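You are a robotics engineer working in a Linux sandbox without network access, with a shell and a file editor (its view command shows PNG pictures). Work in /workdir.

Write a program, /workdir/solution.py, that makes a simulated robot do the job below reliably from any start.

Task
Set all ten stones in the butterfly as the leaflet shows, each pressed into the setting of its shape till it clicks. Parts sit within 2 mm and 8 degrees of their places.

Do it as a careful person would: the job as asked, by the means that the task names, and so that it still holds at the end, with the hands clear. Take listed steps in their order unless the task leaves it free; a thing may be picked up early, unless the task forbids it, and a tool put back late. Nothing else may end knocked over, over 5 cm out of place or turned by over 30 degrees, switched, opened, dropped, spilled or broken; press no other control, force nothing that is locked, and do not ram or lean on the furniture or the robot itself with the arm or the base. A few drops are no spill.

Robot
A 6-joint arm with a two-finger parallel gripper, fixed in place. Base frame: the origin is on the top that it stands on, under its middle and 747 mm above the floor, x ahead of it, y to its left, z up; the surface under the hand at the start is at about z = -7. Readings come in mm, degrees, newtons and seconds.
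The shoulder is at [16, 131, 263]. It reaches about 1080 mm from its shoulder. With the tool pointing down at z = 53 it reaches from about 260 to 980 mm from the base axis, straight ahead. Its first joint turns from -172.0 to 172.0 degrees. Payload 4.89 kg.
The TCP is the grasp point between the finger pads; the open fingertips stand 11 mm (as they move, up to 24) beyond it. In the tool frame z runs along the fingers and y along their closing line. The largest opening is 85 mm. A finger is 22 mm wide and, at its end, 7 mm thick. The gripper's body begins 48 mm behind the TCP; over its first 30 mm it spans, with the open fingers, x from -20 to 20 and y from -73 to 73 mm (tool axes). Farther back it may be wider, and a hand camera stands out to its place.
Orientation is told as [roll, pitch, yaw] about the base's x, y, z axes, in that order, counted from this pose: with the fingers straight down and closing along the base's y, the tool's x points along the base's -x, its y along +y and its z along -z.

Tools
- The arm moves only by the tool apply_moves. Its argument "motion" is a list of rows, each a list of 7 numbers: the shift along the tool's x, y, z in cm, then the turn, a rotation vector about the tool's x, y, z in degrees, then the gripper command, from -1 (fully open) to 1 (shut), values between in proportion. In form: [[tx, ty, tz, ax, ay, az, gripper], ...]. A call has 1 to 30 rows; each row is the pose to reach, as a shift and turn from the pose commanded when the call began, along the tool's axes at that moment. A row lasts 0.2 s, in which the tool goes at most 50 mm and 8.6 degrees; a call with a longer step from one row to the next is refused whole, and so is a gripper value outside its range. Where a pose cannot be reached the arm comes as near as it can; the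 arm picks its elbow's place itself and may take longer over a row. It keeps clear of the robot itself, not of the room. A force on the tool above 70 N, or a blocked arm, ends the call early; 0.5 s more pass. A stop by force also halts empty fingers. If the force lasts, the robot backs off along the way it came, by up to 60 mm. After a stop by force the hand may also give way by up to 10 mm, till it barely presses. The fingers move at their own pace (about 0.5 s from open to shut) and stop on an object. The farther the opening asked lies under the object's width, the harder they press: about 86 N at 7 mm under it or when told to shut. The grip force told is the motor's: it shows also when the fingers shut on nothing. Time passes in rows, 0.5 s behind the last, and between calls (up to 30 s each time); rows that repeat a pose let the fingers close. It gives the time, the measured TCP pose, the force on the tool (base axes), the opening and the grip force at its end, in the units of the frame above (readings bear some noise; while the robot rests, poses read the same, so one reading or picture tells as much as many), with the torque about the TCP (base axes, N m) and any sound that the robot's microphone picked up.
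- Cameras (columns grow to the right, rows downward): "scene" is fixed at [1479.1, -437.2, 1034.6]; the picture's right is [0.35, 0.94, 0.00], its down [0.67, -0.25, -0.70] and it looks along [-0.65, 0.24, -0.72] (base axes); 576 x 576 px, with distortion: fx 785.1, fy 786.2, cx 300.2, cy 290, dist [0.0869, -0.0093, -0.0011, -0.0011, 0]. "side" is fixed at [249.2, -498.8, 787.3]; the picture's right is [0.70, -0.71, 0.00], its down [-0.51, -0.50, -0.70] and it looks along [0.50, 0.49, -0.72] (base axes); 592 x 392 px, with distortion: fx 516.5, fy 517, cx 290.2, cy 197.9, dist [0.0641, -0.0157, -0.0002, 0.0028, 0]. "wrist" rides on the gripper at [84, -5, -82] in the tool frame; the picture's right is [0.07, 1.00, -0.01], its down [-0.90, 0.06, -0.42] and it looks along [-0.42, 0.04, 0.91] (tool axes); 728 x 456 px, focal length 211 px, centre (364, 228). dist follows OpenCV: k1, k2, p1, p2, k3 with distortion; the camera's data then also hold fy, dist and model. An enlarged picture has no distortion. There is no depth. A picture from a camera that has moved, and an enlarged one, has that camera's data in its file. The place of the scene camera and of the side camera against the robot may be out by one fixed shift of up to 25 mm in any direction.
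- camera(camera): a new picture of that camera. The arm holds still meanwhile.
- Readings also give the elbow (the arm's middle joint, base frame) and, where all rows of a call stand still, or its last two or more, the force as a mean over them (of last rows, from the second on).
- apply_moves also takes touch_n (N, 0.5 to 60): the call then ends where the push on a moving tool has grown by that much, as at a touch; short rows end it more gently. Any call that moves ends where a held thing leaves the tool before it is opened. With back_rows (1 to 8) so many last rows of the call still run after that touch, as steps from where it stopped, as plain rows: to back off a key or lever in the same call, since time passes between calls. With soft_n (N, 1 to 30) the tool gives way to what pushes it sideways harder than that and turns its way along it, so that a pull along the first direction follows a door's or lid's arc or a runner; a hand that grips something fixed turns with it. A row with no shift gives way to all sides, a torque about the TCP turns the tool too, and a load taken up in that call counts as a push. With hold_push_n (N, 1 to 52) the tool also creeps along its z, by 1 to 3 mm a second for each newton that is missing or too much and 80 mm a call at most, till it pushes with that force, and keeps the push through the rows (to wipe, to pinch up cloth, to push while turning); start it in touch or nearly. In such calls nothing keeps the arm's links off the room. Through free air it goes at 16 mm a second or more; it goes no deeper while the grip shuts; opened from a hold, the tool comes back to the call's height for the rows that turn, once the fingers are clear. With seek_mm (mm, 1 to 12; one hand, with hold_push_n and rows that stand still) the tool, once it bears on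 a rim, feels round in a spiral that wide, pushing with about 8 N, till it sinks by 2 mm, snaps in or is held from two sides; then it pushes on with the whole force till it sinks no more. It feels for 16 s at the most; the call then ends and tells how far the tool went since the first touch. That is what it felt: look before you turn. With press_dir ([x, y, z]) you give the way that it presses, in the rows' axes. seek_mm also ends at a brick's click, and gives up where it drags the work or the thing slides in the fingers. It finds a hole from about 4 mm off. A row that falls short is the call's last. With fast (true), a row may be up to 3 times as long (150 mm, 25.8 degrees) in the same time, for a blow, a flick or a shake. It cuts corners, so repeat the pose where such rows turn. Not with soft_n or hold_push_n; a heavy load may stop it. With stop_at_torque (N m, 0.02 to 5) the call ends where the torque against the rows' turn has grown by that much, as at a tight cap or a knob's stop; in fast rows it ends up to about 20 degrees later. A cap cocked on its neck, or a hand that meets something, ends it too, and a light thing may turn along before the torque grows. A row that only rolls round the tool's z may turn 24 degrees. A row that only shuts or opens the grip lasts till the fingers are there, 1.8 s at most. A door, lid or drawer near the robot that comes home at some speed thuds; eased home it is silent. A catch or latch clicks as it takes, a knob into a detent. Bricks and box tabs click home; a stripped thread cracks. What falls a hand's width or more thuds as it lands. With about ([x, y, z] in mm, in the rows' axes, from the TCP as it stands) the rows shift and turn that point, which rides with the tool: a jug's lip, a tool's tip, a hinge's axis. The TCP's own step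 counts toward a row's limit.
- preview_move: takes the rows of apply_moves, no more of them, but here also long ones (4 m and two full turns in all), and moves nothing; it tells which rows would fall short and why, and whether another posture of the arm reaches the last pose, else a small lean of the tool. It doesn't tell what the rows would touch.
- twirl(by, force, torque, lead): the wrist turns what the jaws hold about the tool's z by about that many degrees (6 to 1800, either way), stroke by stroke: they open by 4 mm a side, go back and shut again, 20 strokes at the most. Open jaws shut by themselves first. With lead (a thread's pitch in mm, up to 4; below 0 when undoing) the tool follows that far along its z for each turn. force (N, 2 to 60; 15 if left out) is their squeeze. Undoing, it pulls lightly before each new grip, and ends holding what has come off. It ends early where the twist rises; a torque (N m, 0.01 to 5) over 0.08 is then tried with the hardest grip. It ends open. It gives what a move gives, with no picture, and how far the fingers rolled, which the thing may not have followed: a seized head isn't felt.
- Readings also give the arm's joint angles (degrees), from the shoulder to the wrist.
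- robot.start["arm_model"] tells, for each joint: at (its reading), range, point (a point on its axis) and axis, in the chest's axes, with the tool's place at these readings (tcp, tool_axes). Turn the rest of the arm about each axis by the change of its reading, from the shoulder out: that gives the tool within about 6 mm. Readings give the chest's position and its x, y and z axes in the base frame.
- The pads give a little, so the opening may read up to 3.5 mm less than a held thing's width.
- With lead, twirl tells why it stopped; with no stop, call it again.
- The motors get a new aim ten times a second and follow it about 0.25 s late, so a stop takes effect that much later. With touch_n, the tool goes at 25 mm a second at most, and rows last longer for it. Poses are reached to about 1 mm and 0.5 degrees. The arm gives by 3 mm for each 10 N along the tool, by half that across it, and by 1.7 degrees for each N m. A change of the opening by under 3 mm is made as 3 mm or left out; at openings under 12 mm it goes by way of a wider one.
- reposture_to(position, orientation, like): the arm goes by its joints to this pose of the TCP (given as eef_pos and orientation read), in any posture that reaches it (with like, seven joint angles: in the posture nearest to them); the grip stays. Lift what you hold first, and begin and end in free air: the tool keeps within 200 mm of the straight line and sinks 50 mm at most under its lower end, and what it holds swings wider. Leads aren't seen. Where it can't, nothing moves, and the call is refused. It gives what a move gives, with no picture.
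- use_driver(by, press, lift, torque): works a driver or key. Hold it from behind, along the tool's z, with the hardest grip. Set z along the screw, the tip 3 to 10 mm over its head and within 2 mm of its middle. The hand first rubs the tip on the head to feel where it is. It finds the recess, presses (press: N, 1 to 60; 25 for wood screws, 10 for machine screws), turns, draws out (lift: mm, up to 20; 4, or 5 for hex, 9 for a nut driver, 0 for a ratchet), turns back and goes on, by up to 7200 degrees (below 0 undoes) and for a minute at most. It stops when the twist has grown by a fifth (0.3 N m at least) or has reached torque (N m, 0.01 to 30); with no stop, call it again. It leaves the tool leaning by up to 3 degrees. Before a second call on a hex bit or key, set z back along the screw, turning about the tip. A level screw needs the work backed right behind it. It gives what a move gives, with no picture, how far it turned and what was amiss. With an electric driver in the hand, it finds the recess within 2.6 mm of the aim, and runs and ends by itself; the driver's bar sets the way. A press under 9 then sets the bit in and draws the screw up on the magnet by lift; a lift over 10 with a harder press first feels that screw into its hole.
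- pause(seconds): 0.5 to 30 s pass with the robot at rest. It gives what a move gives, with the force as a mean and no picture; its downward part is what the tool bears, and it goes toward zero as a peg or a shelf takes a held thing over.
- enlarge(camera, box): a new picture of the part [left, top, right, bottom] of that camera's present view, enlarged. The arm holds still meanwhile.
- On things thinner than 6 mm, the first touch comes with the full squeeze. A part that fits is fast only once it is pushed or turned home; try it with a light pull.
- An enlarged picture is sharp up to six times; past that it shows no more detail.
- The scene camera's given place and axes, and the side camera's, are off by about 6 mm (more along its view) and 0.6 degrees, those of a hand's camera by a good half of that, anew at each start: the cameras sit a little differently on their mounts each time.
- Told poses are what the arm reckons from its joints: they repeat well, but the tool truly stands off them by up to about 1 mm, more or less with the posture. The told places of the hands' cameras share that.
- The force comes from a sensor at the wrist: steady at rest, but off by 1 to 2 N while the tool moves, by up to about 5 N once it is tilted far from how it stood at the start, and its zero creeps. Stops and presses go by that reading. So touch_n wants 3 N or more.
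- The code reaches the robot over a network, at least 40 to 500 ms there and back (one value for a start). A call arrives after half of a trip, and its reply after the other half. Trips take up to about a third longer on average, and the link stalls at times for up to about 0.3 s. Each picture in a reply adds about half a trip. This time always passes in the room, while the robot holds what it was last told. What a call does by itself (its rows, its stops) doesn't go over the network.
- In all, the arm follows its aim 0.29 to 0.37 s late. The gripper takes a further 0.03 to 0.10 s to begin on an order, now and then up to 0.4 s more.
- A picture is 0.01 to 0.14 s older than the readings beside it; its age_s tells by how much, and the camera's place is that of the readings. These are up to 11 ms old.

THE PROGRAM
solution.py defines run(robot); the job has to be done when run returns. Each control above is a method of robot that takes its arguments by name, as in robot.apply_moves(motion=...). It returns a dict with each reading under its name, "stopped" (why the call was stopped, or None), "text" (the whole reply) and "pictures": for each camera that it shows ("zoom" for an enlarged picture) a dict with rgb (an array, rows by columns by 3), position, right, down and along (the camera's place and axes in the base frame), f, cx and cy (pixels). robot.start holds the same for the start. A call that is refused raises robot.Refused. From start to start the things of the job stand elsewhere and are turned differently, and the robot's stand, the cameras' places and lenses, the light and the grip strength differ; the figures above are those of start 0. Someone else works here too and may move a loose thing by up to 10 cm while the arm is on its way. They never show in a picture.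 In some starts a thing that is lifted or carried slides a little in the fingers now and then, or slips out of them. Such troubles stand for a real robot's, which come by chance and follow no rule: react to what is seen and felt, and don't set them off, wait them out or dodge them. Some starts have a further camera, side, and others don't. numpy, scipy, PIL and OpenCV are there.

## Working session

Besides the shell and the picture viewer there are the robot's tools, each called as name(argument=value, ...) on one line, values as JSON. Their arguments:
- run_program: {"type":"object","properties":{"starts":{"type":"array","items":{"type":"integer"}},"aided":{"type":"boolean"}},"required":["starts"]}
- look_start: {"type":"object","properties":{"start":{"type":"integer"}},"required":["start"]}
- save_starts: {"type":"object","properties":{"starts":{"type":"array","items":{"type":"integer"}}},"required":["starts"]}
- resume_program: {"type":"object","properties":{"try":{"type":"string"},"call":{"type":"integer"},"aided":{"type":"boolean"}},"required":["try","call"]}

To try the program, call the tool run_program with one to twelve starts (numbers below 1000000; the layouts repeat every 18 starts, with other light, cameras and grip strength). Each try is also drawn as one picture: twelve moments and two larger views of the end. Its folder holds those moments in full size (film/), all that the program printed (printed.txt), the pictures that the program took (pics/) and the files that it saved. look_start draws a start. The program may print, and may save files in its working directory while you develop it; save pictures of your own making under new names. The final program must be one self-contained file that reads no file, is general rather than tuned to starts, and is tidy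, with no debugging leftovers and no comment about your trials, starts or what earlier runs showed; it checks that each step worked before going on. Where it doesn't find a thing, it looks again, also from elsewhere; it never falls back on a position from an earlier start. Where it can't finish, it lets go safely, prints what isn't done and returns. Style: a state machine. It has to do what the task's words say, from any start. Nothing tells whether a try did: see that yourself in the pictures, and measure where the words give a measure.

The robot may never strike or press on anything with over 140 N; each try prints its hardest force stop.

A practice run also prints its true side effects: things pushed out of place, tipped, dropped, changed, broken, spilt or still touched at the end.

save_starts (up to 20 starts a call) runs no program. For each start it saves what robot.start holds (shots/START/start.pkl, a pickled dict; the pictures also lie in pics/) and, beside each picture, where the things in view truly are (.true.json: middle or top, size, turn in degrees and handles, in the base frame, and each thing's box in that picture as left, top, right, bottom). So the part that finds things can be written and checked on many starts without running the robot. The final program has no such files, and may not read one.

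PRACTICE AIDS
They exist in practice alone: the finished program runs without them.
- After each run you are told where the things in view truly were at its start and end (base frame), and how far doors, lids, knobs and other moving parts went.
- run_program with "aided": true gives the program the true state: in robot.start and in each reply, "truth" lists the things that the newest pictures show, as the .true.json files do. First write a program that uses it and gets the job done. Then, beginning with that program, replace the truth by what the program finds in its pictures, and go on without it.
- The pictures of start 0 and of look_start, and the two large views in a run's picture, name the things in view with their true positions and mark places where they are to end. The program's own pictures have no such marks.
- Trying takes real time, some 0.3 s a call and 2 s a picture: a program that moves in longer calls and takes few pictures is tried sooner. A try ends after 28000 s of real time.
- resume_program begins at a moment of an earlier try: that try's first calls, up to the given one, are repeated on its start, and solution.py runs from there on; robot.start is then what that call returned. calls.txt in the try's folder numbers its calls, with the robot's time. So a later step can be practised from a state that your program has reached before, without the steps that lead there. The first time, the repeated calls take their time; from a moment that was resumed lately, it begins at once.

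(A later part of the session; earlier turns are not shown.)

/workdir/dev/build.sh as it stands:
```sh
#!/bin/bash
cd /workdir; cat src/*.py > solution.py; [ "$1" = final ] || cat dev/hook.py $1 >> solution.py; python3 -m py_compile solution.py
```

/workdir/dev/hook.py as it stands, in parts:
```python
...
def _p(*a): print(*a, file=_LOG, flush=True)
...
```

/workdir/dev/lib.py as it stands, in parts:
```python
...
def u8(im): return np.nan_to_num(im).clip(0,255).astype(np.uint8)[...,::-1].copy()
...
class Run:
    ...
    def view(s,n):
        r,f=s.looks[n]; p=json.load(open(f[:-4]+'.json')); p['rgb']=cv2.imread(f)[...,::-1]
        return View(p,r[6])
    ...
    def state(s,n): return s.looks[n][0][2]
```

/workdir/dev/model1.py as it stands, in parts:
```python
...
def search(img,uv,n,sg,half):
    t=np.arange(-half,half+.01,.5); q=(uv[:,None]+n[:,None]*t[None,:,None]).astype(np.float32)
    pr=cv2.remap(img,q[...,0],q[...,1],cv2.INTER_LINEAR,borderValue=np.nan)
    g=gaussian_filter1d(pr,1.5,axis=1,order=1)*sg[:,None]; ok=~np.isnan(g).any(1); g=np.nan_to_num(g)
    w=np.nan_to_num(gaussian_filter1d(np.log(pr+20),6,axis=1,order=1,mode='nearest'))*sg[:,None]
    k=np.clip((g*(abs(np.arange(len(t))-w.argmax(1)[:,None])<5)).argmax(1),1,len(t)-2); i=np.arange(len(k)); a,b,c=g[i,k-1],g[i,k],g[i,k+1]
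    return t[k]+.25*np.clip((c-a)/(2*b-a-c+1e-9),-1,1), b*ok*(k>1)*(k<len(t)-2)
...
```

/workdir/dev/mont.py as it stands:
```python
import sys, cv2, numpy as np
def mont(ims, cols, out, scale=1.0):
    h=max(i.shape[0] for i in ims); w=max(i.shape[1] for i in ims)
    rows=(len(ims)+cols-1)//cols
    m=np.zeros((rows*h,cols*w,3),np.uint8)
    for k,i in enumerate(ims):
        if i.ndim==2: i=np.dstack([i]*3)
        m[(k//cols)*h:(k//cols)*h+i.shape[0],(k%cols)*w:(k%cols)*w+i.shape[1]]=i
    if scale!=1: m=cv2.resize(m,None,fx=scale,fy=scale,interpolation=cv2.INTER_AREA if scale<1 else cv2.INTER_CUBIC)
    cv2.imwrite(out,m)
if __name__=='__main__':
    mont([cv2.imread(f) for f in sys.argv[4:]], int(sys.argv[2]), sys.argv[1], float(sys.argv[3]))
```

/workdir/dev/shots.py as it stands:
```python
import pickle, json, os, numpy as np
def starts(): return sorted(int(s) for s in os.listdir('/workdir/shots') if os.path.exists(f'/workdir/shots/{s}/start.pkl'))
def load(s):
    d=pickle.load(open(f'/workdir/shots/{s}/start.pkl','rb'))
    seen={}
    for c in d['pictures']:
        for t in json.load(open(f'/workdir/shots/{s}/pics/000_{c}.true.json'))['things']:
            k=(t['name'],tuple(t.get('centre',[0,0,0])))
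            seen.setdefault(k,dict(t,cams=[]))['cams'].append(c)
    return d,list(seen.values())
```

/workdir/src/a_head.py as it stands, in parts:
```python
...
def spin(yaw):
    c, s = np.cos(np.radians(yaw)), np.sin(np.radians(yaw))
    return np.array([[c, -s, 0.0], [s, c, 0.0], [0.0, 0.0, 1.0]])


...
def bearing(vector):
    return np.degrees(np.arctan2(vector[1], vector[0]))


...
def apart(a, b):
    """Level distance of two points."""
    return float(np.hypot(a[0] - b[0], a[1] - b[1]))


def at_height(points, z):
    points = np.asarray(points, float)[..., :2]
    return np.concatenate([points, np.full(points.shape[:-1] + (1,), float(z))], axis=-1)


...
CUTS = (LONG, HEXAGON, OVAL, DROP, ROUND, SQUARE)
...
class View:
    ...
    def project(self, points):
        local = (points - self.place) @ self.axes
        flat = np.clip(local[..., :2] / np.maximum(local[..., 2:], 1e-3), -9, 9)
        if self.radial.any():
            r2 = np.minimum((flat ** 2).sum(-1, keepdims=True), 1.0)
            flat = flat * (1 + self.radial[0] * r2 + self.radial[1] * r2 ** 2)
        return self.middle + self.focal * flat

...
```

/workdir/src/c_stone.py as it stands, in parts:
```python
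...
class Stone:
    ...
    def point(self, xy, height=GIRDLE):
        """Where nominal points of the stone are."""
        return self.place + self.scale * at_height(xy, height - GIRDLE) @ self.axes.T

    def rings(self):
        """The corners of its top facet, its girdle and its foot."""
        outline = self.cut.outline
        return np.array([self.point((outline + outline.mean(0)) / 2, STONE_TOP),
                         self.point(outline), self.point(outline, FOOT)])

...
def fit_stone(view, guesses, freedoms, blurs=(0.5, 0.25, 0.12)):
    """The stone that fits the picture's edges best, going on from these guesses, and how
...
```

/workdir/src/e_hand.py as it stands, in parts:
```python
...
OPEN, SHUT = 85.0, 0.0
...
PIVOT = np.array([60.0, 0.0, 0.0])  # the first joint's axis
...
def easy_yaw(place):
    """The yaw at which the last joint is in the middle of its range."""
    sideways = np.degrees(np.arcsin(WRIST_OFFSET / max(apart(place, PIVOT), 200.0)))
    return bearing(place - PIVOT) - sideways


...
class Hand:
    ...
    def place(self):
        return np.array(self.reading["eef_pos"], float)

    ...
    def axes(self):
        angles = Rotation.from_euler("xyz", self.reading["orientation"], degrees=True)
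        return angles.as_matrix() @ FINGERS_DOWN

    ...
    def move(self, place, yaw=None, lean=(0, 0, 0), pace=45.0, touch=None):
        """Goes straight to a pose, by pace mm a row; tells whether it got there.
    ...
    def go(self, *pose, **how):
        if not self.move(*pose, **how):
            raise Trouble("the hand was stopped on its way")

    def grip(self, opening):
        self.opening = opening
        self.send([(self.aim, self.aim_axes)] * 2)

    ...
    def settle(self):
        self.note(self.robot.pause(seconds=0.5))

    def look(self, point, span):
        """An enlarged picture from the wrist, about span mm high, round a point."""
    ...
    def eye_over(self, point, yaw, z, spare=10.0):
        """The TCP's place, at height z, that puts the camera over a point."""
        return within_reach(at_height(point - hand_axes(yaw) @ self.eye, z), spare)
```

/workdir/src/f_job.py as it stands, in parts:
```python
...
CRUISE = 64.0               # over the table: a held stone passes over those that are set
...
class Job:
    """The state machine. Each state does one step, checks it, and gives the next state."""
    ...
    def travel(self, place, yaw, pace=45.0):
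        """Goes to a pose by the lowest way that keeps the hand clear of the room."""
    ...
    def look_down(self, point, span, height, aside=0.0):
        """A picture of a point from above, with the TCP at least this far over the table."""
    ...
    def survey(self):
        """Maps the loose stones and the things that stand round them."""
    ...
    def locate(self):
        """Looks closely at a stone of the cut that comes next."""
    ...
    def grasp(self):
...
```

```bash
cd /workdir && grep -A3 'stopped in row' runs/020_start5/dev.txt | grep '#.*touch' | cut -c1-90;  echo == 8; grep -m1 -B8 -A3 '!!' runs/020_start8/dev.txt | cut -c1-200; echo == 9;  grep -m2 -B9 '!!' runs/020_start9/dev.txt | cut -c1-230; echo == 10;  grep -B6 '!!' runs/020_start10/dev.txt | cut -c1-200 | head -42; echo == 12;  grep -B8 '!!' runs/020_start12/dev.txt | cut -c1-200 | tail -14
```

```text
    #32 {'touch_n': 4} [704.4, 33.0, 36.8] [0.1, -0.6, 0.5] 0.0 stopped in row 10: the for
    #34 {'touch_n': 4} [703.6, 33.4, 36.6] [0.9, -0.6, 0.6] 0.0 stopped in row 14: the for
    #161 {'touch_n': 5} [576.6, 79.2, 30.5] [-0.4, -0.9, 0.9] 31.2 stopped in row 5: the f
    #232 {'touch_n': 5} [576.6, 78.9, 30.3] [-0.2, -0.2, 2.0] 31.2 stopped in row 5: the f
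    #303 {'touch_n': 5} [576.3, 79.5, 30.4] [-0.2, -0.3, 1.1] 31.2 stopped in row 5: the f
    #374 {'touch_n': 5} [576.8, 79.7, 30.3] [-0.7, -0.4, 0.4] 31.2 stopped in row 5: the f
    #445 {'touch_n': 5} [576.6, 78.9, 30.2] [-0.2, -0.6, 0.4] 31.2 stopped in row 5: the f
    #516 {'touch_n': 5} [576.3, 79.7, 30.5] [-0.5, -1.1, 1.2] 31.2 stopped in row 5: the f
    #587 {'touch_n': 5} [576.9, 79.2, 30.4] [0.3, -0.4, 0.3] 31.2 stopped in row 5: the fo
    #658 {'touch_n': 5} [576.3, 79.5, 30.4] [0.6, -1.0, 0.4] 31.2 stopped in row 5: the fo
== 8
    #353 {'hold_push_n': 1} [591.4, 32.2, 40.0] [-0.5, -1.1, 1.1] 14.9 
RELEASE #353 t=474 real=410 square [591.4, 32.2, 40.0] -126.5 14.9
  grip 21.9 22.3 clear 26 swing 115
LOCATE #355 t=476 real=412 square [591.1, 32.0, 58.9] -126.5 22.3
  overlap 0.95 merit 0.94
  fit #358 [575.5, -60.0, 3.7] yaw 84.8 tilt 0.0 sharp 2.12 d [0.1, 0.0, 0.0] 0.8 TRUE [575.0, -60.0, 1.0] 84.0 tilt 0
GRASP #358 t=479 real=414 square [552.3, -97.7, 104.8] -126.5 22.3
  fit #362 [575.6, -60.3, 3.7] yaw 48.3 tilt 0.0 sharp 1.24 d [-0.3, -0.1, 0.0] -36.5 TRUE [502.0, -47.0, 1.0] 90.0 tilt 0
  !! grasp Trouble('the square stone is not where it was')
RECOVER #362 t=485 real=417 square [575.6, -60.0, 41.4] -50.2 22.3
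  plaque #365 [649.9, 94.2, 9.8] yaw 7.9 S 1.029 share 1.00 TRUE [650.0, 94.0, 4.0] 8.0 tilt 0
SURVEY #365 t=487 real=419 square [575.4, -60.0, 58.4] -50.3 22.3
== 9
  overlap 0.99 merit 0.82
  fit #145 [815.9, -40.0, 9.7] yaw 39.2 tilt 0.0 sharp 2.65 d [-0.0, 0.0, 0.0] -0.8 TRUE [816.0, -39.0, 7.0] -81.0 tilt 0
GRASP #145 t=189 real=163 hexagon [814.9, -81.1, 110.5] -80.2 25.5
  fit #149 [816.0, -39.9, 9.7] yaw 39.3 tilt 0.0 sharp 2.54 d [-0.1, 0.1, -0.0] 0.0 TRUE [816.0, -39.0, 7.0] -81.0 tilt 0
  fit #152 [816.0, -40.0, 9.7] yaw 39.2 tilt 0.0 sharp 2.69 d [-0.1, 0.0, 0.0] -0.1 TRUE [816.0, -39.0, 7.0] -81.0 tilt 0
  grip 0.0 16.8 clear 45 swing 8
  fit #154 [815.2, -41.0, 9.6] yaw 39.4 tilt 0.0 sharp 2.32 d [0.2, -1.2, 0.2] 0.2 TRUE [815.0, -40.0, 7.0] -81.0 tilt 0
CARRY #154 t=200 real=171 hexagon [815.2, -40.8, 30.1] -20.9 16.8
    #156 {} [624.8, 169.8, 63.4] [0.3, 0.1, 0.1] 0.0 stopped in row 15: the held thing left the tool; the commanded pose is now the measured one
  !! carry Trouble('the hand was stopped on its way')
--
  plaque #159 [632.2, 136.3, 16.9] yaw 9.5 S 1.069 share 1.00 TRUE [632.0, 137.0, 11.0] 10.0 tilt 0
SURVEY #159 t=207 real=177 hexagon [624.9, 169.7, 63.4] 69.2 0.0
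  blobs [('hexagon', [647.0, 150.0], 16.6), ('square', [494.0, 87.0], 15.3), ('square', [383.0, 55.0], 12.8), ('oval', [699.0, -57.0], 12.4), ('drop', [638.0, -27.0], 12.4), ('round', [786.0, -9.0], 11.9), ('drop', [458.0, -79.0],
LOCATE #219 t=275 real=235 hexagon [766.2, 71.4, 349.7] -85.6 0.0
  overlap 0.95 merit 0.86
  fit #222 [646.1, 150.3, 26.9] yaw -1.7 tilt 0.0 sharp 2.21 d [-0.3, 0.2, -0.0] -1.7 TRUE [646.0, 151.0, 25.0] -1.0 tilt 0
GRASP #222 t=282 real=239 hexagon [648.3, 109.0, 109.1] -85.6 26.1
  fit #226 [646.5, 150.9, 26.9] yaw -0.5 tilt 0.0 sharp 2.06 d [-0.7, -0.0, -0.0] 1.2 TRUE [646.0, 151.0, 25.0] -1.0 tilt 0
    #227 {'touch_n': 5} [647.1, 150.3, 50.6] [0.0, -0.3, 1.1] 26.1 stopped in row 5: the force on the tool changed by as much as was asked; the commanded pose now lies on the row's line, as far along as the tool got
  !! grasp Trouble('the hand was stopped on its way')
== 10
  plaque #28 [606.2, 108.1, 12.8] yaw 339.8 S 1.073 share 1.00 TRUE [606.0, 108.0, 8.0] -20.0 tilt 0
  plaque #28 [606.1, 108.1, 12.8] yaw 339.8 S 1.073 share 0.99 TRUE [606.0, 108.0, 8.0] -20.0 tilt 0
FEEL_HEIGHT #28 t=48 real=42 long [606.0, 108.1, 220.0] 107.4 0.0
    #33 {'touch_n': 4} [583.2, 44.8, 20.6] [0.2, -0.3, 1.2] 0.0 stopped in row 15: the force on the tool changed by as much as was asked; the commanded pose now lies on the row's line, as far along as
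    #35 {'touch_n': 4} [583.1, 44.8, 20.7] [0.3, 0.1, 0.8] 0.0 stopped in row 14: the force on the tool changed by as much as was asked; the commanded pose now lies on the row's line, as far along as 
  plaque #39 [607.4, 106.2, 12.2] yaw 340.0 S 1.073 share 0.02 TRUE [703.0, 110.0, 8.0] -20.0 tilt 0
  !! feel_height Trouble('the plaque is not where it was')
--
  fit #209 [818.3, -153.1, 6.7] yaw 172.2 tilt 0.0 sharp 2.76 d [0.2, -0.3, 0.0] 0.1 TRUE [818.0, -153.0, 4.0] -8.0 tilt 0
  fit #212 [818.1, -152.9, 6.7] yaw 172.4 tilt 0.0 sharp 2.87 d [0.4, -0.2, 0.0] 0.3 TRUE [818.0, -153.0, 4.0] -8.0 tilt 0
  grip 0.0 23.7 clear 45 swing -14
  fit #214 [818.4, -152.7, 6.6] yaw 172.4 tilt 0.0 sharp 2.64 d [0.1, 0.0, 0.1] 0.3 TRUE [818.0, -153.0, 4.0] -8.0 tilt 0
CARRY #214 t=370 real=282 oval [818.3, -152.7, 26.1] -7.9 23.7
    #216 {} [705.2, 72.5, 59.9] [0.4, -1.2, 0.1] 0.0 stopped in row 19: the held thing left the tool; the commanded pose is now the measured one
  !! carry Trouble('the hand was stopped on its way')
--
  plaque #416 [706.3, 111.4, 13.6] yaw 339.0 S 1.073 share 1.00 TRUE [706.0, 111.0, 8.0] -21.0 tilt 0
  fit #417 [651.5, 186.4, 31.3] yaw 1.0 tilt 0.6 sharp 2.03 d [-0.0, 0.1, -0.0] -0.7 TRUE [651.0, 187.0, 28.0] 159.0 tilt 0
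PRESS #417 t=725 real=565 round [650.9, 187.1, 51.8] 124.9 16.8
    #418 {'hold_push_n': 5} [651.3, 187.1, 46.9] [-0.1, -0.3, 5.2] 16.8 
    #419 {'hold_push_n': 20, 'seek_mm': 3} [650.4, 189.7, 46.9] [-1.3, -1.2, 7.0] 16.8 the tool went since the first touch: [-0.9, 2.6, -0.1]
    #420 {'hold_push_n': 1} [650.3, 189.8, 47.0] [0.3, -0.5, 0.3] 16.8 
  !! press Trouble('the stone did not click home')
--
  plaque #428 [704.4, 113.6, 13.5] yaw 338.5 S 1.073 share 1.00 TRUE [705.0, 113.0, 8.0] -21.0 tilt 0
  fit #429 [649.8, 189.2, 30.3] yaw 2.1 tilt 0.7 sharp 1.99 d [-0.0, 0.1, -0.0] 0.8 TRUE [649.0, 190.0, 27.0] 159.0 tilt 0
PRESS #429 t=758 real=604 round [649.4, 190.2, 50.9] 125.2 16.8
    #430 {'hold_push_n': 5} [650.1, 190.5, 46.9] [1.2, -1.7, 4.6] 16.8 
    #431 {'hold_push_n': 20, 'seek_mm': 3} [652.9, 191.4, 46.9] [0.1, 2.7, 8.6] 16.8 the tool went since the first touch: [2.9, 0.9, -0.1]
    #432 {'hold_push_n': 1} [652.5, 190.5, 47.2] [0.4, -0.2, 0.7] 16.8 
  !! press Trouble('the stone did not click home')
--
  plaque #448 [706.0, 114.3, 13.5] yaw 337.7 S 1.073 share 1.00 TRUE [706.0, 114.0, 8.0] -22.0 tilt 0
  fit #449 [652.9, 190.5, 30.3] yaw 0.5 tilt 0.4 sharp 2.09 d [0.1, -0.1, 0.1] 0.0 TRUE [652.0, 191.0, 27.0] 158.0 tilt 0
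PRESS #449 t=800 real=651 round [652.1, 191.6, 51.1] 123.6 16.8
    #450 {'hold_push_n': 5} [653.0, 191.3, 46.9] [-0.6, -0.9, 5.1] 16.8 
    #451 {'hold_push_n': 20, 'seek_mm': 3} [651.7, 193.9, 46.8] [-1.5, -1.7, 6.7] 16.8 the tool went since the first touch: [-0.9, 2.7, -0.1]
    #452 {'hold_push_n': 1} [651.7, 194.3, 46.9] [-0.1, -1.1, 2.3] 16.8 
  !! press Trouble('the stone did not click home')
== 12
  plaque #38 [620.9, 80.5, 14.2] yaw 15.9 S 0.962 share 0.03 TRUE [687.0, 148.0, 8.0] 14.0 tilt 0
  !! feel_height Trouble('the plaque is not where it was')
--
LOCATE #136 t=185 real=164 long [824.0, 76.5, 349.3] -85.1 0.0
  overlap 0.97 merit 0.94
  fit #139 [809.8, 186.3, 7.2] yaw 0.4 tilt 0.0 sharp 2.68 d [-0.0, -0.0, 0.0] 0.4 TRUE [810.0, 187.0, 5.0] 1.0 tilt 0
GRASP #139 t=191 real=168 long [812.3, 139.1, 108.7] -85.1 24.0
  fit #143 [810.0, 187.0, 7.2] yaw 0.5 tilt 0.0 sharp 2.42 d [-0.7, -0.2, -0.0] 0.1 TRUE [810.0, 187.0, 5.0] 1.0 tilt 0
  fit #146 [809.8, 186.8, 7.2] yaw 0.4 tilt 0.0 sharp 2.75 d [-0.5, 0.0, 0.0] -0.0 TRUE [810.0, 187.0, 5.0] 1.0 tilt 0
  grip 0.0 12.8 clear 13 swing -86
  grip 23.5 24.0 clear 13 swing -86
  !! grasp Trouble('the fingers missed the stone')
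RECOVER #150 t=208 real=179 long [812.0, 186.5, 35.4] 90.3 24.0
  !! recover Trouble('the hand was stopped on its way')
```

```bash
cd /workdir && cat > dev/see.py <<'EOF'
# usage: see.py cols scale run:n[,n..] ...
exec(open('/workdir/dev/lib.py').read())
ims=[]
for a in sys.argv[3:]:
    name,ns=a.split(':'); R=Run(name)
    for n in map(int,ns.split(',')):
        n=min(R.looks,key=lambda k:abs(k-n)); v=R.view(n); im=u8(v.rgb)
        if n in R.fits:
            f=R.fits[n]; st=Stone([c for c in CUTS if c.name==f[3]][0],f[4],f[5],f[6])
            for ring in v.project(st.rings()): cv2.polylines(im,[np.round(ring*16).astype(np.int32)],True,(0,255,255),1,cv2.LINE_AA,4)
        cv2.putText(im,'%s #%d %s'%(name,n,R.state(n)),(5,22),0,.7,(255,255,255),2); ims.append(im)
mont(ims,int(sys.argv[1]),'/tmp/m.png',float(sys.argv[2]))
EOF
python3 dev/see.py 2 0.8 020_start5:156,160
```

```text
(no output)
```

View /tmp/m.png

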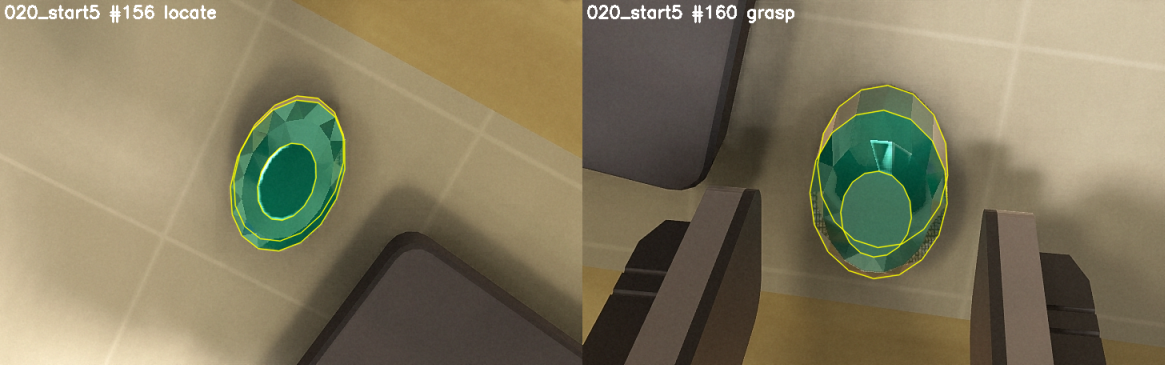

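```bash
cd /workdir && cat > /tmp/t.py <<'EOF'
import re,glob,numpy as np
for f in sorted(glob.glob('/workdir/runs/0[12][90]_start*/dev.txt')):
    if '010_' in f: continue
    st='';out=[];odd=[];prev=None
    for l in open(f):
        if l[0]!=' ':
            st=l.split()[0]
            if st=='PRESS': z0=eval(re.search(r'\[.*?\]',l).group())[2]; first=True
            if st=='ALIGN': hz=eval(re.search(r'\[.*?\]',l).group()); firstfit=True
            if st=='CARRY': hz0=eval(re.search(r'\[.*?\]',l).group()); tz0=tz
        if l.startswith('  fit'):
            fz=eval(re.search(r'\[.*?\]',l).group())[2]; d=eval(re.search(r' d (\[.*?\])',l).group(1)); m=re.search(r'TRUE (\[.*?\]) \S+ tilt (\S+)',l)
            tz=eval(m.group(1))[2] if m else 0
            if st=='ALIGN' and (np.linalg.norm(d)>0.9 or (m and float(m.group(2))>1) or firstfit and abs(hz[2]-tz-hz0[2]+tz0)>1.3): odd.append(l.strip()[:150]+' dz %.1f'%(hz[2]-tz-hz0[2]+tz0))
            firstfit=False
        if l.startswith('  plaque'): pz=eval(re.search(r'\[.*?\]',l).group())[2]; S=float(re.search(r' S (\S+)',l).group(1))
        if 'hold_push_n' in l:
            z=eval(re.search(r'\} (\[.*?\])',l).group(1))[2]; sh=fz-(z0-z)-pz-9.4*S
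            if first: out.append('%.1f'%sh); first=False
            if 'snap' in l: out[-1]+='>%.1f@%s'%(sh,re.search(r"n': (\d+)",l).group(1))
    print(f[14:26],' '.join(out[:12])); [print('    ',o) for o in odd[:4]]
EOF
python3 /tmp/t.py; sed -n 143,153p runs/020_start12/calls.txt | tr '\n' ';'; grep -A14 'RECOVER #150' runs/020_start12/dev.txt | cut -c1-180; python3 dev/see.py 2 0.8 020_start12:143,146 020_start9:222,226
```

```text
019_start1/d 1.4>0.3@15 1.2>0.1@15 1.0>-0.1@15 1.1>-0.2@15 1.4>0.3@15 1.0>-0.1@15 1.2>0.1@15 1.3>0.3@15 0.9>0.0@15 1.0>0.0@15
019_start2/d 0.4>0.4@5 -0.1>-0.1@5 0.8>-0.6@15 0.7>-0.3@15 2.6>1.5@20 -0.4>-0.4@5 -0.5>-0.5@5 -0.1>-0.1@5 1.1>-0.0@15 -0.1>-0.1@5
     fit #350 [696.0, 180.7, 40.7] yaw 44.5 tilt 0.3 sharp 2.91 d [-0.1, -1.6, -0.1] 16.7 TRUE [697.0, 181.0, 38.0] 45.0 tilt 0 dz 0.2
019_start3/d 0.9>0.1@15 0.3>0.3@5 -0.3>-0.3@5 1.2>0.2@15 0.6>0.1@15 0.5>0.5@5 0.9>-0.1@15 0.5>0.5@5 0.9>0.9@5 0.2>0.2@5
019_start4/d 1.2>0.3@15 2.4>-0.0@25 1.2>0.4@15 1.7>0.8@15 2.5>1.6@15 1.7>0.6@15 1.5>0.5@15 2.1>0.8@15 1.3>0.3@15 2.4>1.4@15
020_start10/ 0.3>0.3@5 1.7>0.4@15 2.5>1.0@15 1.6>0.4@15 1.3>-1.0@25 1.5>0.4@15 2.7 2.7 2.5 2.5>1.2@15 2.3>1.4@15 2.4>1.6@15
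     fit #376 [730.1, 69.3, 40.6] yaw -32.1 tilt 0.2 sharp 2.41 d [-0.0, 1.2, -0.0] -11.4 TRUE [730.0, 69.0, 38.0] -32.0 tilt 0 dz -0.1
     fit #409 [652.4, 185.2, 40.5] yaw 0.3 tilt 0.3 sharp 2.07 d [1.0, 0.0, 0.7] -1.3 TRUE [652.0, 186.0, 37.0] 158.0 tilt 0 dz 1.4
     fit #425 [651.2, 186.7, 39.8] yaw 1.3 tilt 0.7 sharp 2.06 d [0.1, 0.1, 0.1] 0.1 TRUE [651.0, 187.0, 36.0] 159.0 tilt 0 dz -7.9
     fit #437 [650.1, 189.4, 39.9] yaw 0.1 tilt 0.4 sharp 2.06 d [-0.0, -0.5, -0.0] -0.9 TRUE [650.0, 190.0, 36.0] 158.0 tilt 0 dz -8.6
020_start11/ 1.0>-0.0@50 1.5>-0.7@50 1.1>-0.6@50 1.0>-0.8@50 1.6>-0.1@38 1.6 1.2 1.4 0.9 1.0 1.1 1.0
     fit #278 [744.4, -35.8, 40.8] yaw -1.4 tilt 0.3 sharp 1.72 d [-0.5, -0.5, -0.4] 2.2 TRUE [745.0, -35.0, 40.0] -3.0 tilt 4 dz -13.7
     fit #282 [745.8, -36.1, 27.2] yaw -6.9 tilt 0.1 sharp 1.73 d [0.1, 0.1, 0.1] -3.0 TRUE [746.0, -36.0, 26.0] -6.0 tilt 4 dz 0.3
     fit #286 [746.3, -36.6, 27.2] yaw -2.4 tilt 0.1 sharp 1.77 d [-0.0, 0.0, -0.0] 1.4 TRUE [747.0, -36.0, 26.0] -3.0 tilt 4 dz 0.3
     fit #290 [745.7, -36.0, 27.8] yaw -2.7 tilt 0.4 sharp 1.80 d [0.2, -0.2, 0.2] 1.2 TRUE [746.0, -36.0, 27.0] -4.0 tilt 3 dz -0.7
020_start12/ 1.3>0.4@15 1.4>0.2@15 0.7>-0.2@15 0.8>0.0@15 1.1>0.3@15 0.4>0.4@5 1.5>1.5@5 3.4>2.2@15 1.4>0.5@15 1.4>0.3@15
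020_start5/d 1.2>-0.2@38 1.1>-0.2@25
020_start6/d 1.6 -0.3 -0.1 0.1 0.1 0.1 -0.1 -0.0
     fit #144 [671.3, 66.7, 40.0] yaw -166.0 tilt 0.2 sharp 2.21 d [-0.9, -0.0, -0.7] 0.1 TRUE [672.0, 67.0, 39.0] 14.0 tilt 0 dz -10.1
     fit #158 [670.3, 67.2, 40.6] yaw -166.3 tilt 0.2 sharp 2.29 d [-0.1, 0.1, -0.1] 0.2 TRUE [671.0, 68.0, 40.0] 14.0 tilt 0 dz -10.0
     fit #172 [670.0, 67.5, 40.6] yaw -166.3 tilt 0.2 sharp 2.33 d [-0.1, -0.3, -0.1] 0.0 TRUE [670.0, 68.0, 40.0] 14.0 tilt 1 dz -11.0
     fit #198 [670.1, 67.8, 40.9] yaw -165.8 tilt 0.2 sharp 2.30 d [0.0, -0.1, 0.0] 0.0 TRUE [671.0, 68.0, 40.0] 14.0 tilt 0 dz -10.1
020_start7/d 1.2 -0.3 -0.1 -0.1 -0.1 -0.1 0.0 0.1
     fit #131 [650.6, 153.3, 36.4] yaw 174.6 tilt 0.1 sharp 2.20 d [-1.2, 0.0, -0.9] -0.3 TRUE [651.0, 152.0, 35.0] 175.0 tilt 0 dz -10.2
     fit #149 [651.1, 152.1, 36.6] yaw 174.0 tilt 0.4 sharp 2.21 d [0.3, -0.3, 0.3] -0.2 TRUE [651.0, 151.0, 35.0] 174.0 tilt 1 dz -9.0
     fit #171 [651.0, 151.4, 36.6] yaw 174.4 tilt 0.3 sharp 2.18 d [-0.2, 0.0, -0.2] -0.1 TRUE [651.0, 150.0, 35.0] 174.0 tilt 0 dz -10.0
     fit #185 [651.4, 150.4, 36.6] yaw 174.1 tilt 0.2 sharp 2.20 d [0.0, -0.2, 0.0] -0.4 TRUE [651.0, 149.0, 36.0] 174.0 tilt 1 dz -10.0
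020_start8/d 1.3>0.3@25 1.5>0.4@25 1.3>0.2@25 1.3>0.2@38 1.1>-0.3@25 0.8>-0.2@25 1.1>0.3@25 1.2>0.0@38 1.3>0.0@15 1.2>0.1@25
020_start9/d 0.1>-0.9@25 1.2>0.2@15 1.2>-0.0@38 2.4>1.1@15 1.8>0.4@38 1.6>0.5@25 1.0>-0.1@25 1.4>0.5@15 1.4>0.5@15 1.7>0.4@25
     fit #665 [629.9, 167.1, 44.3] yaw -111.4 tilt 0.6 sharp 2.29 d [0.2, -0.4, 0.2] -0.5 TRUE [630.0, 168.0, 42.0] -112.0 tilt 2 dz -16.8
     fit #669 [629.9, 168.0, 34.3] yaw -110.5 tilt 0.6 sharp 2.32 d [-0.2, 0.6, -0.2] 0.4 TRUE [630.0, 169.0, 32.0] -112.0 tilt 2 dz -6.8
143 199.8 s enlarge;144 201.6 s apply_moves;145 202.6 s pause;146 202.6 s enlarge;147 203.6 s apply_moves;148 204.5 s apply_moves;149 205.8 s apply_moves;150 208.1 s apply_moves;151 209.3 s apply_moves;152 210.2 s apply_moves;153 211.3 s pause;RECOVER #150 t=208 real=179 long [812.0, 186.5, 35.4] 90.3 24.0
  !! recover Trouble('the hand was stopped on its way')
RECOVER #151 t=209 real=180 long [810.1, 186.5, 53.6] 90.3 24.0
  plaque #154 [687.3, 147.8, 13.8] yaw 13.5 S 0.963 share 0.99 TRUE [687.0, 148.0, 8.0] 14.0 tilt 0
SURVEY #154 t=211 real=181 long [810.1, 186.3, 61.8] 90.3 24.0
  blobs [('long', [818.0, 186.0], 18.7), ('square', [874.0, 29.0], 17.8), ('oval', [454.0, 164.0], 17.4), ('drop', [814.0, 30.0], 17.2), ('oval', [462.0, -5.0], 16.2), ('hexagon', 
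LOCATE #214 t=273 real=234 long [824.5, 77.1, 349.8] -85.2 24.0
  overlap 0.95 merit 0.95
  fit #217 [818.8, 185.9, 7.2] yaw 3.7 tilt 0.0 sharp 2.61 d [-0.1, -0.1, -0.0] -0.3 TRUE [818.0, 187.0, 5.0] 4.0 tilt 0
GRASP #217 t=280 real=237 long [820.9, 139.8, 108.3] -85.3 24.0
  fit #221 [818.6, 186.1, 7.2] yaw 3.8 tilt 0.0 sharp 2.45 d [0.2, -0.2, 0.0] 0.1 TRUE [818.0, 187.0, 5.0] 4.0 tilt 0
  fit #224 [818.7, 186.2, 7.2] yaw 3.6 tilt 0.0 sharp 2.62 d [0.3, -0.2, 0.0] -0.1 TRUE [818.0, 187.0, 5.0] 4.0 tilt 0
  grip 0.0 14.5 clear 25 swing 90
  fit #226 [819.5, 185.6, 7.5] yaw 3.7 tilt 0.0 sharp 2.58 d [-0.3, 0.7, -0.3] -0.0 TRUE [819.0, 187.0, 5.0] 4.0 tilt 0
CARRY #226 t=288 real=243 long [819.5, 185.6, 27.7] -86.4 14.5
```

View /tmp/m.png

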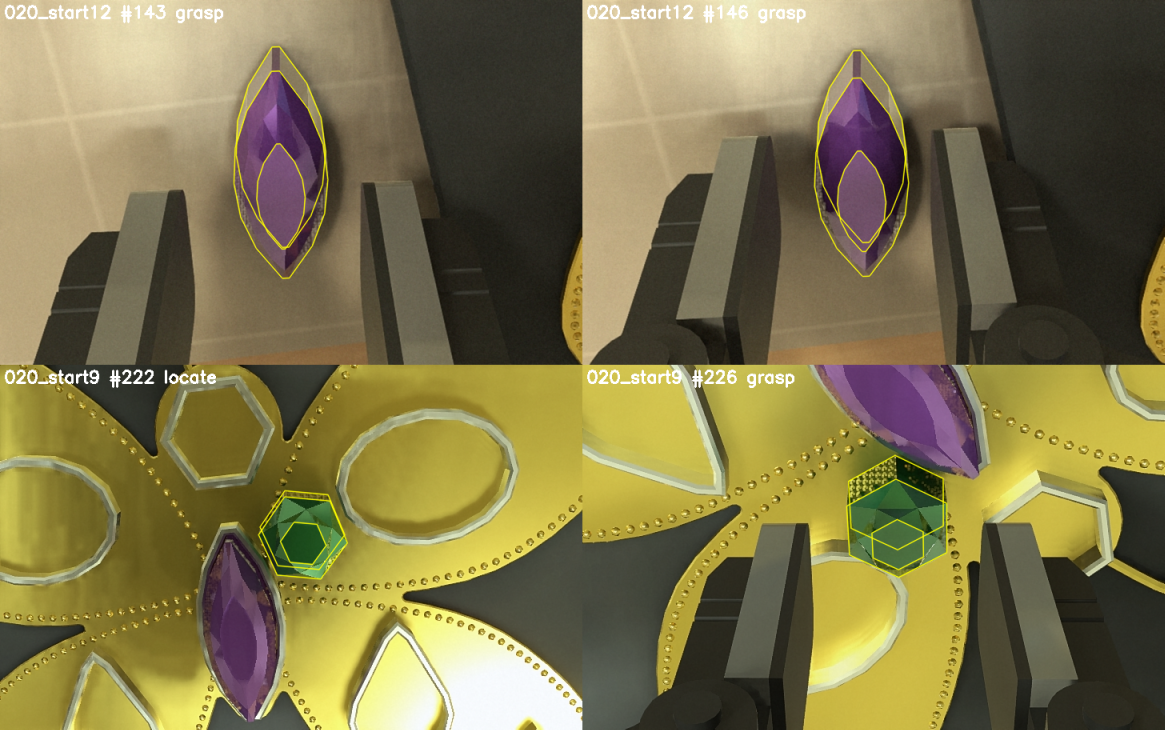

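```bash
cd /workdir && cat > /tmp/t.py <<'EOF'
exec(open('/workdir/dev/lib.py').read())
for name in ('019_start2','019_start4','020_start10','020_start12','020_start9'):
    R=Run(name); ns=sorted(R.fits); print(name)
    for a,b in zip(ns,ns[1:]):
        if R.fits[a][2]=='grasp' and R.fits[b][2]=='align':
            res=[]
            for n in (a,b):
                f=R.fits[n]; st=Stone([c for c in CUTS if c.name==f[3]][0],f[4],f[5],f[6]); L=R.looks[n][0]; ax=L[4]
                fr=np.array([[*ax[:,0],0,0,0],[*ax[:,1],0,0,0],[*ax[:,2],0,0,0],[0,0,0,0,0,5],[0,0,0,*5*ax[:,1]]])
                s2,sh=fit_stone(R.view(n),[st],fr,(0.25,0.12,0.12))
                T=min([t for t in L[7] if f[3] in t['name']],key=lambda t:apart(t['centre'],st.place))
                res.append(np.r_[(st.place-L[3])@ax,(s2.place-L[3])@ax,np.degrees(s2.axes[:,2]@ax[:,0]),(np.array(T['centre'])-L[3])@ax, T['tilt']])
            d=res[1]-res[0]
            if np.abs(d[:3]).max()>0.35: print('  ',f[3],b,'3dof',d[:3].round(1),'5dof',d[3:7].round(1),'true',d[7:].round(1))
            else: print('        (',f[3],d[3:7].round(1),res[0][3:7].round(1),')')
EOF
python3 /tmp/t.py
```

```text
019_start2
        ( long [ 0.2 -0.1 -0.1 -0.5] [ 0.3 -0.1 20.6  0.8] )
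        ( hexagon [-0.6 -0.1  0.9 -1.3] [-0.4 -0.3 19.6  1.6] )
        ( oval [-0.   0.1  0.1  0.5] [ 0.3 -0.1 20.  -0.1] )
   oval 221 3dof [0.4 0.2 0.3] 5dof [0.5 0.2 0.3 0. ] true [ 0.2 -1.4 -0.6  0. ]
        ( drop [ 0.   0.3 -0.  -0.2] [ 4.3 -0.4 21.7  0.6] )
   drop 350 3dof [-0.1 -1.6 -0.1] 5dof [-0.5 -1.6  0.4  0.2] true [-1.1 -1.3  0.2  0. ]
   round 379 3dof [ 0.4 -0.3  0.3] 5dof [ 0.4 -0.3  0.4 -0.5] true [ 0.2 -0.4 -0.   0. ]
        ( round [-0.2 -0.2 -0.3 -0. ] [ 0.3 -0.2 20.2  0.9] )
   square 430 3dof [0.1 0.4 0. ] 5dof [ 0.3  0.3 -0.2 -0.4] true [ 0.3  0.1 -0.   0. ]
        ( square [-0.2  0.  -0.1 -0.2] [-0.7 -0.3 20.   1.7] )
019_start4
        ( long [ 0.1 -0.1 -0.3  0. ] [-0.1  0.1 19.2 -0.1] )
        ( hexagon [-1.2 -0.   1.1 -1.1] [-0.3  0.3 20.1  0.9] )
   oval 188 3dof [-0.4  0.  -0.3] 5dof [-1.1 -0.   0.4  1.3] true [0.6 0.9 0.8 0. ]
        ( oval [ 0.  -0.  -0.1 -0.3] [-0.1 -0.1 19.7  0.2] )
        ( drop [-1.2  0.   1.2  1.9] [ 6.3  0.2 18.3 -1.1] )
        ( drop [ 0.6  0.  -0.1  0.2] [-6.2 -0.  20.7  0.3] )
        ( round [-0.3 -0.1  0.8 -0. ] [-0.1  0.1 19.8  0.5] )
        ( round [0.5 0.3 0.1 0.3] [-0.7 -0.2 19.6  0.6] )
        ( square [-0.6  0.1  0.5  0. ] [-0.1 -0.1 20.5  1.3] )
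        ( square [-0.  -0.3  0.5 -0.1] [-0.2  0.  20.   1.8] )
020_start10
        ( long [-0.   0.2 -0.2 -1.2] [-0.2 -0.5 20.3  0.7] )
        ( hexagon [-0.1  0.3 -0.2 -0.6] [-1.3 -0.5 21.4  2.1] )
   oval 296 3dof [-0.1 -0.4 -0.1] 5dof [ 0.2 -0.4 -0.7 -0.5] true [-0.3  0.1 -1.   0. ]
        ( oval [-0.1 -0.3  0.  -0.2] [-0.  -0.1 19.8  0.1] )
        ( drop [-0.4 -0.1  0.6  0.9] [ 6.3 -0.  19.4 -1. ] )
   drop 376 3dof [-0.   1.2 -0. ] 5dof [-0.1  1.2  0.1  0.2] true [-0.6  1.3 -0.1  0. ]
   round 409 3dof [1.  0.  0.7] 5dof [0.4 0.  1.4 1.5] true [-0.6 -0.5  1.4  0. ]
        ( round [-0.3  0.1 -0.  -0.1] [-0.4 -0.1 20.6  0.1] )
   square 525 3dof [-0.3  0.4 -0.3] 5dof [-0.7  0.5  0.2  0.5] true [-0.2 -0.3 -0.6  0. ]
        ( square [ 0.1 -0.1  0.3 -0.2] [-0.5 -0.1 19.6  1.3] )
020_start12
   long 231 3dof [-0.1  0.4 -0.1] 5dof [ 0.5  0.4 -0.8 -1. ] true [-1.1  0.4 -0.4  0. ]
        ( hexagon [-0.1  0.1  0.3  0.1] [-0.1 -0.  19.7  1.8] )
        ( oval [-0.6 -0.   0.5  1.3] [ 0.1 -0.  19.8 -0.8] )
        ( oval [-0.3 -0.1 -0.1 -0.3] [-0.8 -0.  21.   0.9] )
   drop 343 3dof [-0.1  0.5 -0.1] 5dof [ 0.2  0.5 -0.4 -0.2] true [ 0.6  1.4 -0.1  0. ]
        ( drop [-0.4  0.1  0.   1.4] [ 4.5  0.1 20.1 -0.5] )
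        ( round [-0.3 -0.3  0.9  0.6] [-0.6  0.2 20.7  0.4] )
        ( round [-1.   0.2  0.6  0. ] [-0.1  0.  20.2  0.7] )
   square 489 3dof [-0.2  0.5 -0.1] 5dof [-1.5  0.4  1.5 -0. ] true [-1.4 -0.  -0.8  0. ]
        ( square [-0.3  0.1  0.4 -0. ] [-0.5 -0.2 20.4  1.5] )
020_start9
   long 117 3dof [-0.4 -0.2 -0.3] 5dof [-0.8 -0.2  0.1  1.2] true [-0.2 -0.3 -0.2  0. ]
   hexagon 665 3dof [ 0.2 -0.4  0.2] 5dof [ 2.9 -0.5 -3.4 -1.7] true [1.7 0.  0.1 1. ]
        ( oval [ 0.2 -0.  -0.4 -0.5] [-0.1 -0.  19.9  0.7] )
        ( oval [-0.3  0.   0.2  0.2] [-0.5 -0.1 20.   0.3] )
        ( drop [ 0.   0.1  0.  -0.4] [ 5.3 -0.2 19.3  0.2] )
        ( drop [-0.2  0.1  0.   1.1] [ 5.  -0.3 19.6 -1.4] )
        ( round [ 0.5 -0.2 -0.8  2. ] [-1.   0.2 20.6 -0.4] )
        ( round [ 0.4 -0.  -0.2  1.3] [-0.7 -0.1 20.1 -0.4] )
   square 902 3dof [0.3 0.6 0.2] 5dof [ 0.1  0.6  0.7 -1.1] true [ 0.3 -1.2  0.2  0. ]
        ( square [-0.7  0.1  0.2  0.9] [-0.3 -0.2 19.3 -0.4] )
```

```bash
cd /workdir && awk '/^GRASP/{n++} n==5' runs/019_start4/dev.txt | cut -c1-170 | head -22; awk '/^GRASP/{n++} n==9' runs/020_start12/dev.txt | cut -c1-170 | head -22; grep -h 'table' runs/020_start12/dev.txt; grep snap runs/020_start12/dev.txt runs/019_start4/dev.txt -h | cut -c30-70 | tr '\n' ' '
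```

```text
GRASP #226 t=267 real=221 drop [662.8, -8.7, 98.5] -12.5 30.8
  fit #230 [615.6, 7.2, -0.6] yaw -30.3 tilt 0.0 sharp 2.37 d [-0.3, 0.3, 0.0] -0.5 TRUE [616.0, 7.0, -2.0] -30.0 tilt 0
  fit #233 [615.6, 6.9, -0.6] yaw -30.3 tilt 0.0 sharp 2.42 d [-0.6, 0.4, -0.0] -0.5 TRUE [616.0, 7.0, -2.0] -30.0 tilt 0
  grip 0.0 21.6 clear 28 swing 106
  fit #235 [615.5, 7.4, -0.5] yaw -29.8 tilt 0.0 sharp 2.23 d [-0.2, 0.1, -0.1] 0.0 TRUE [616.0, 7.0, -2.0] -30.0 tilt 0
CARRY #235 t=278 real=228 drop [612.7, 2.7, 19.0] -119.7 21.6
  plaque #239 [666.0, 141.2, 6.5] yaw 347.9 S 1.079 share 1.00 TRUE [666.0, 141.0, 1.0] -12.0 tilt 0
ALIGN #239 t=282 real=233 drop [622.3, 114.4, 53.4] -102.0 21.6
  fit #240 [623.6, 119.5, 34.0] yaw -12.2 tilt 0.4 sharp 2.58 d [-0.1, 0.1, -0.1] -0.0 TRUE [624.0, 120.0, 32.0] -12.0 tilt 0
  plaque #243 [666.0, 141.1, 6.4] yaw 347.9 S 1.079 share 1.00 TRUE [666.0, 141.0, 1.0] -12.0 tilt 0
  fit #244 [623.4, 119.5, 23.8] yaw -12.3 tilt 0.4 sharp 2.37 d [0.1, -0.2, 0.1] -0.1 TRUE [624.0, 120.0, 22.0] -12.0 tilt 0
  plaque #247 [666.1, 141.4, 6.2] yaw 347.9 S 1.079 share 1.00 TRUE [666.0, 141.0, 1.0] -12.0 tilt 0
  fit #248 [624.1, 118.9, 24.5] yaw -12.4 tilt 0.4 sharp 2.45 d [-0.0, 0.0, -0.0] -0.1 TRUE [624.0, 119.0, 23.0] -12.0 tilt 0
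  plaque #251 [666.0, 141.1, 6.5] yaw 347.9 S 1.079 share 1.00 TRUE [666.0, 141.0, 1.0] -12.0 tilt 0
  fit #252 [624.8, 119.4, 23.8] yaw -11.5 tilt 0.4 sharp 2.44 d [-0.1, -0.0, -0.1] 0.4 TRUE [625.0, 120.0, 22.0] -12.0 tilt 0
  plaque #255 [665.8, 141.2, 6.5] yaw 347.9 S 1.079 share 1.00 TRUE [666.0, 141.0, 1.0] -12.0 tilt 0
  fit #256 [623.2, 119.5, 24.6] yaw -12.0 tilt 0.4 sharp 2.41 d [-0.2, -0.4, -0.1] -0.0 TRUE [624.0, 120.0, 23.0] -12.0 tilt 0
  plaque #259 [665.9, 141.2, 6.3] yaw 347.9 S 1.079 share 1.00 TRUE [666.0, 141.0, 1.0] -12.0 tilt 0
PRESS #259 t=294 real=247 drop [622.4, 114.6, 43.0] -102.2 21.6
    #260 {'hold_push_n': 5} [623.0, 114.5, 37.3] [-0.4, 0.6, 5.3] 21.6 
    #261 {'hold_push_n': 15} [622.9, 114.2, 36.4] [-3.9, 0.3, 13.2] 21.6 heard: snap
    #262 {'hold_push_n': 1} [622.9, 114.2, 36.4] [-0.5, 0.4, 2.7] 21.6 
GRASP #434 t=513 real=438 round [521.2, -118.2, 109.3] -159.5 24.8
  fit #438 [565.2, -103.4, 7.2] yaw 4.1 tilt 0.0 sharp 2.08 d [-0.3, 0.4, -0.0] 3.5 TRUE [565.0, -103.0, 5.0] -86.0 tilt 0
  fit #441 [565.7, -103.7, 7.2] yaw 2.2 tilt 0.0 sharp 2.42 d [-0.6, -0.1, -0.0] 1.5 TRUE [565.0, -103.0, 5.0] -86.0 tilt 0
  grip 0.0 15.2 clear 45 swing -61
  fit #443 [565.3, -103.7, 7.5] yaw 7.0 tilt 0.0 sharp 2.27 d [-0.3, 0.1, -0.2] 6.4 TRUE [565.0, -103.0, 5.0] -86.0 tilt 0
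CARRY #443 t=526 real=447 round [565.4, -103.7, 27.5] 34.4 15.2
  plaque #447 [686.7, 148.1, 13.7] yaw 13.5 S 0.963 share 1.00 TRUE [686.0, 149.0, 8.0] 14.0 tilt 0
ALIGN #447 t=533 real=452 round [744.2, 207.1, 62.5] 40.8 15.2
  fit #448 [744.3, 207.4, 42.7] yaw 8.7 tilt 0.3 sharp 2.19 d [-0.3, 0.2, -0.3] -4.4 TRUE [744.0, 208.0, 40.0] -80.0 tilt 0
  plaque #451 [686.6, 147.8, 13.6] yaw 13.5 S 0.963 share 1.00 TRUE [686.0, 149.0, 8.0] 14.0 tilt 0
  fit #452 [744.8, 207.9, 29.4] yaw 14.3 tilt 0.2 sharp 2.10 d [0.2, -0.3, 0.2] 0.7 TRUE [745.0, 209.0, 27.0] -75.0 tilt 0
  plaque #455 [686.6, 147.9, 13.5] yaw 13.4 S 0.963 share 1.00 TRUE [686.0, 149.0, 8.0] 14.0 tilt 0
  fit #456 [744.2, 208.4, 30.8] yaw 15.8 tilt 0.2 sharp 2.14 d [0.0, -0.0, 0.0] 2.4 TRUE [744.0, 209.0, 29.0] -76.0 tilt 0
  plaque #459 [686.7, 147.9, 13.7] yaw 13.5 S 0.963 share 1.00 TRUE [686.0, 149.0, 8.0] 14.0 tilt 0
  fit #460 [744.5, 208.4, 29.8] yaw 10.6 tilt 0.2 sharp 2.08 d [-0.1, 0.1, -0.0] -2.8 TRUE [744.0, 209.0, 28.0] -78.0 tilt 0
  plaque #463 [686.6, 147.8, 13.4] yaw 13.5 S 0.963 share 1.00 TRUE [686.0, 149.0, 8.0] 14.0 tilt 0
  fit #464 [744.4, 208.3, 30.8] yaw 15.4 tilt 0.5 sharp 2.14 d [0.2, -0.1, 0.2] 2.0 TRUE [744.0, 209.0, 29.0] -75.0 tilt 1
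  plaque #467 [686.6, 148.1, 13.5] yaw 13.5 S 0.963 share 1.00 TRUE [686.0, 149.0, 8.0] 14.0 tilt 0
PRESS #467 t=545 real=467 round [744.2, 208.4, 48.9] 43.0 15.2
    #468 {'hold_push_n': 5} [744.2, 208.1, 44.1] [-1.0, -0.4, 4.9] 15.2 
    #469 {'hold_push_n': 15} [744.2, 207.8, 42.9] [-4.8, -1.0, 15.9] 15.2 heard: snap
    #470 {'hold_push_n': 1} [744.2, 207.8, 42.9] [0.7, 0.1, 0.9] 15.2 
  table -1.81 mount [2.79, 0.76, 4.5, -0.13, -0.19, 0.08]
[688.6, 140.3, 43.2] [-4.0, -0.1, 15.4] 1 [679.6, 178.0, 42.6] [-4.1, 0.4, 15.1] 14 [644.4, 156.3, 42.7] [-3.4, -0.4, 13.6] 2 [720.3, 174.6, 43.1] [-4.6, -0.3, 14.7] 2 [661.9, 109.6, 43.2] [-4.9, 0.1, 15.5] 19 725.5, 124.7, 42.6] [0.6, 0.0, 2.4] 19.2  607.9, 175.2, 43.5] [-1.4, -0.6, 5.2] 15. [744.2, 207.8, 42.9] [-4.8, -1.0, 15.9] 1 [637.5, 85.1, 43.1] [-3.1, 0.5, 13.5] 14. [758.6, 113.7, 43.4] [-6.8, 1.2, 15.1] 14 [664.2, 133.0, 35.9] [-4.7, -1.1, 15.8] 1 [673.5, 174.8, 35.6] [-6.4, -2.3, 24.3] 1 [626.8, 170.8, 36.6] [-4.2, -0.2, 15.7] 2 [713.4, 152.3, 36.4] [-6.2, -0.2, 15.8] 2 [622.9, 114.2, 36.4] [-3.9, 0.3, 13.2] 21 [694.3, 99.3, 36.6] [-4.7, 0.3, 15.5] 21. [599.3, 207.3, 36.9] [-3.4, -0.2, 13.4] 1 [753.5, 174.5, 35.9] [-4.6, -0.2, 14.7] 1 [585.8, 101.1, 37.1] [-3.9, 0.7, 16.8] 15 [722.8, 72.2, 36.8] [-5.1, -0.1, 14.2] 15 
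```

```bash
cd /workdir && cat > dev/x_stage.py <<'EOF'

# ---- staging: tip stones over, then photograph them
def _stage(self):
    hand = self.hand; rng = np.random.default_rng(int(abs(hand.place[0]) * 10))
    state = self.find_plaque
    while state != self.locate:
        try: state = state()
        except Trouble: state = self.find_plaque
    self.todo = self.todo[::-1]; spots = [(-60, 30), (60, 30), (-45, -40), (45, -40), (0, 20)]; places = []
    for k in range(10):
        try:
            self.locate(); self.grasp()
        except Trouble:
            hand.go(at_height(hand.aim, self.table + CRUISE)); self.todo.pop(0); continue
        self.todo.pop(0); self.blobs.pop(0)
        p = self.plaque.point(spots[k // 2]) if k % 2 else self.plaque.place + spin(bearing(self.plaque.place - PIVOT)) @ [-70 + 22 * k, -170 - 25 * (k % 4), 0]
        yaw = easy_yaw(p) - 100 + rng.uniform(-15, 15)
        self.travel(at_height(p, self.table + 130), yaw)
        lean = (0, rng.uniform(60, 80), 0)
        hand.move(hand.aim, yaw, lean)
        hand.move(at_height(p, self.table + rng.uniform(55, 75)), yaw, lean, touch=10)
        hand.grip(hand.width + 10); self.held = None
        hand.move(at_height(p, self.table + 130), yaw, lean); hand.move(hand.aim, yaw)
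    _NOW[0] = 'x'
    self.todo = []; self.survey()
    self.look_down(self.plaque.place, 460, 350)
    T = [t for t in self.robot.camera(camera='scene')['truth'] if 'stone' in t['name']]
    T += [t for t in self.robot.camera(camera='wrist')['truth'] if 'stone' in t['name'] and all(apart(t['centre'], u['centre']) > 3 for u in T)]
    hand.opening = SHUT
    for t in T:
        _p('STAGED', t['name'], t['centre'], t['yaw'], t['tilt'], self.robot.n)
        _NOW[0] = 'study %s %s %s' % (t['name'].split()[0], t['centre'], t['tilt'])
        c = np.array(t['centre']); self.look_down(c, 75, 110, aside=35)
        for off in ((45, 45), (45, -45), (-60, 0)):
            self.travel(hand.eye_over(c + spin(hand.yaw) @ [*off, 0], hand.yaw, hand.aim[2]), hand.yaw); hand.settle(); hand.look(c, 75)
Job.run = _stage
EOF
dev/build.sh dev/x_stage.py
```

```text
(no output)
```

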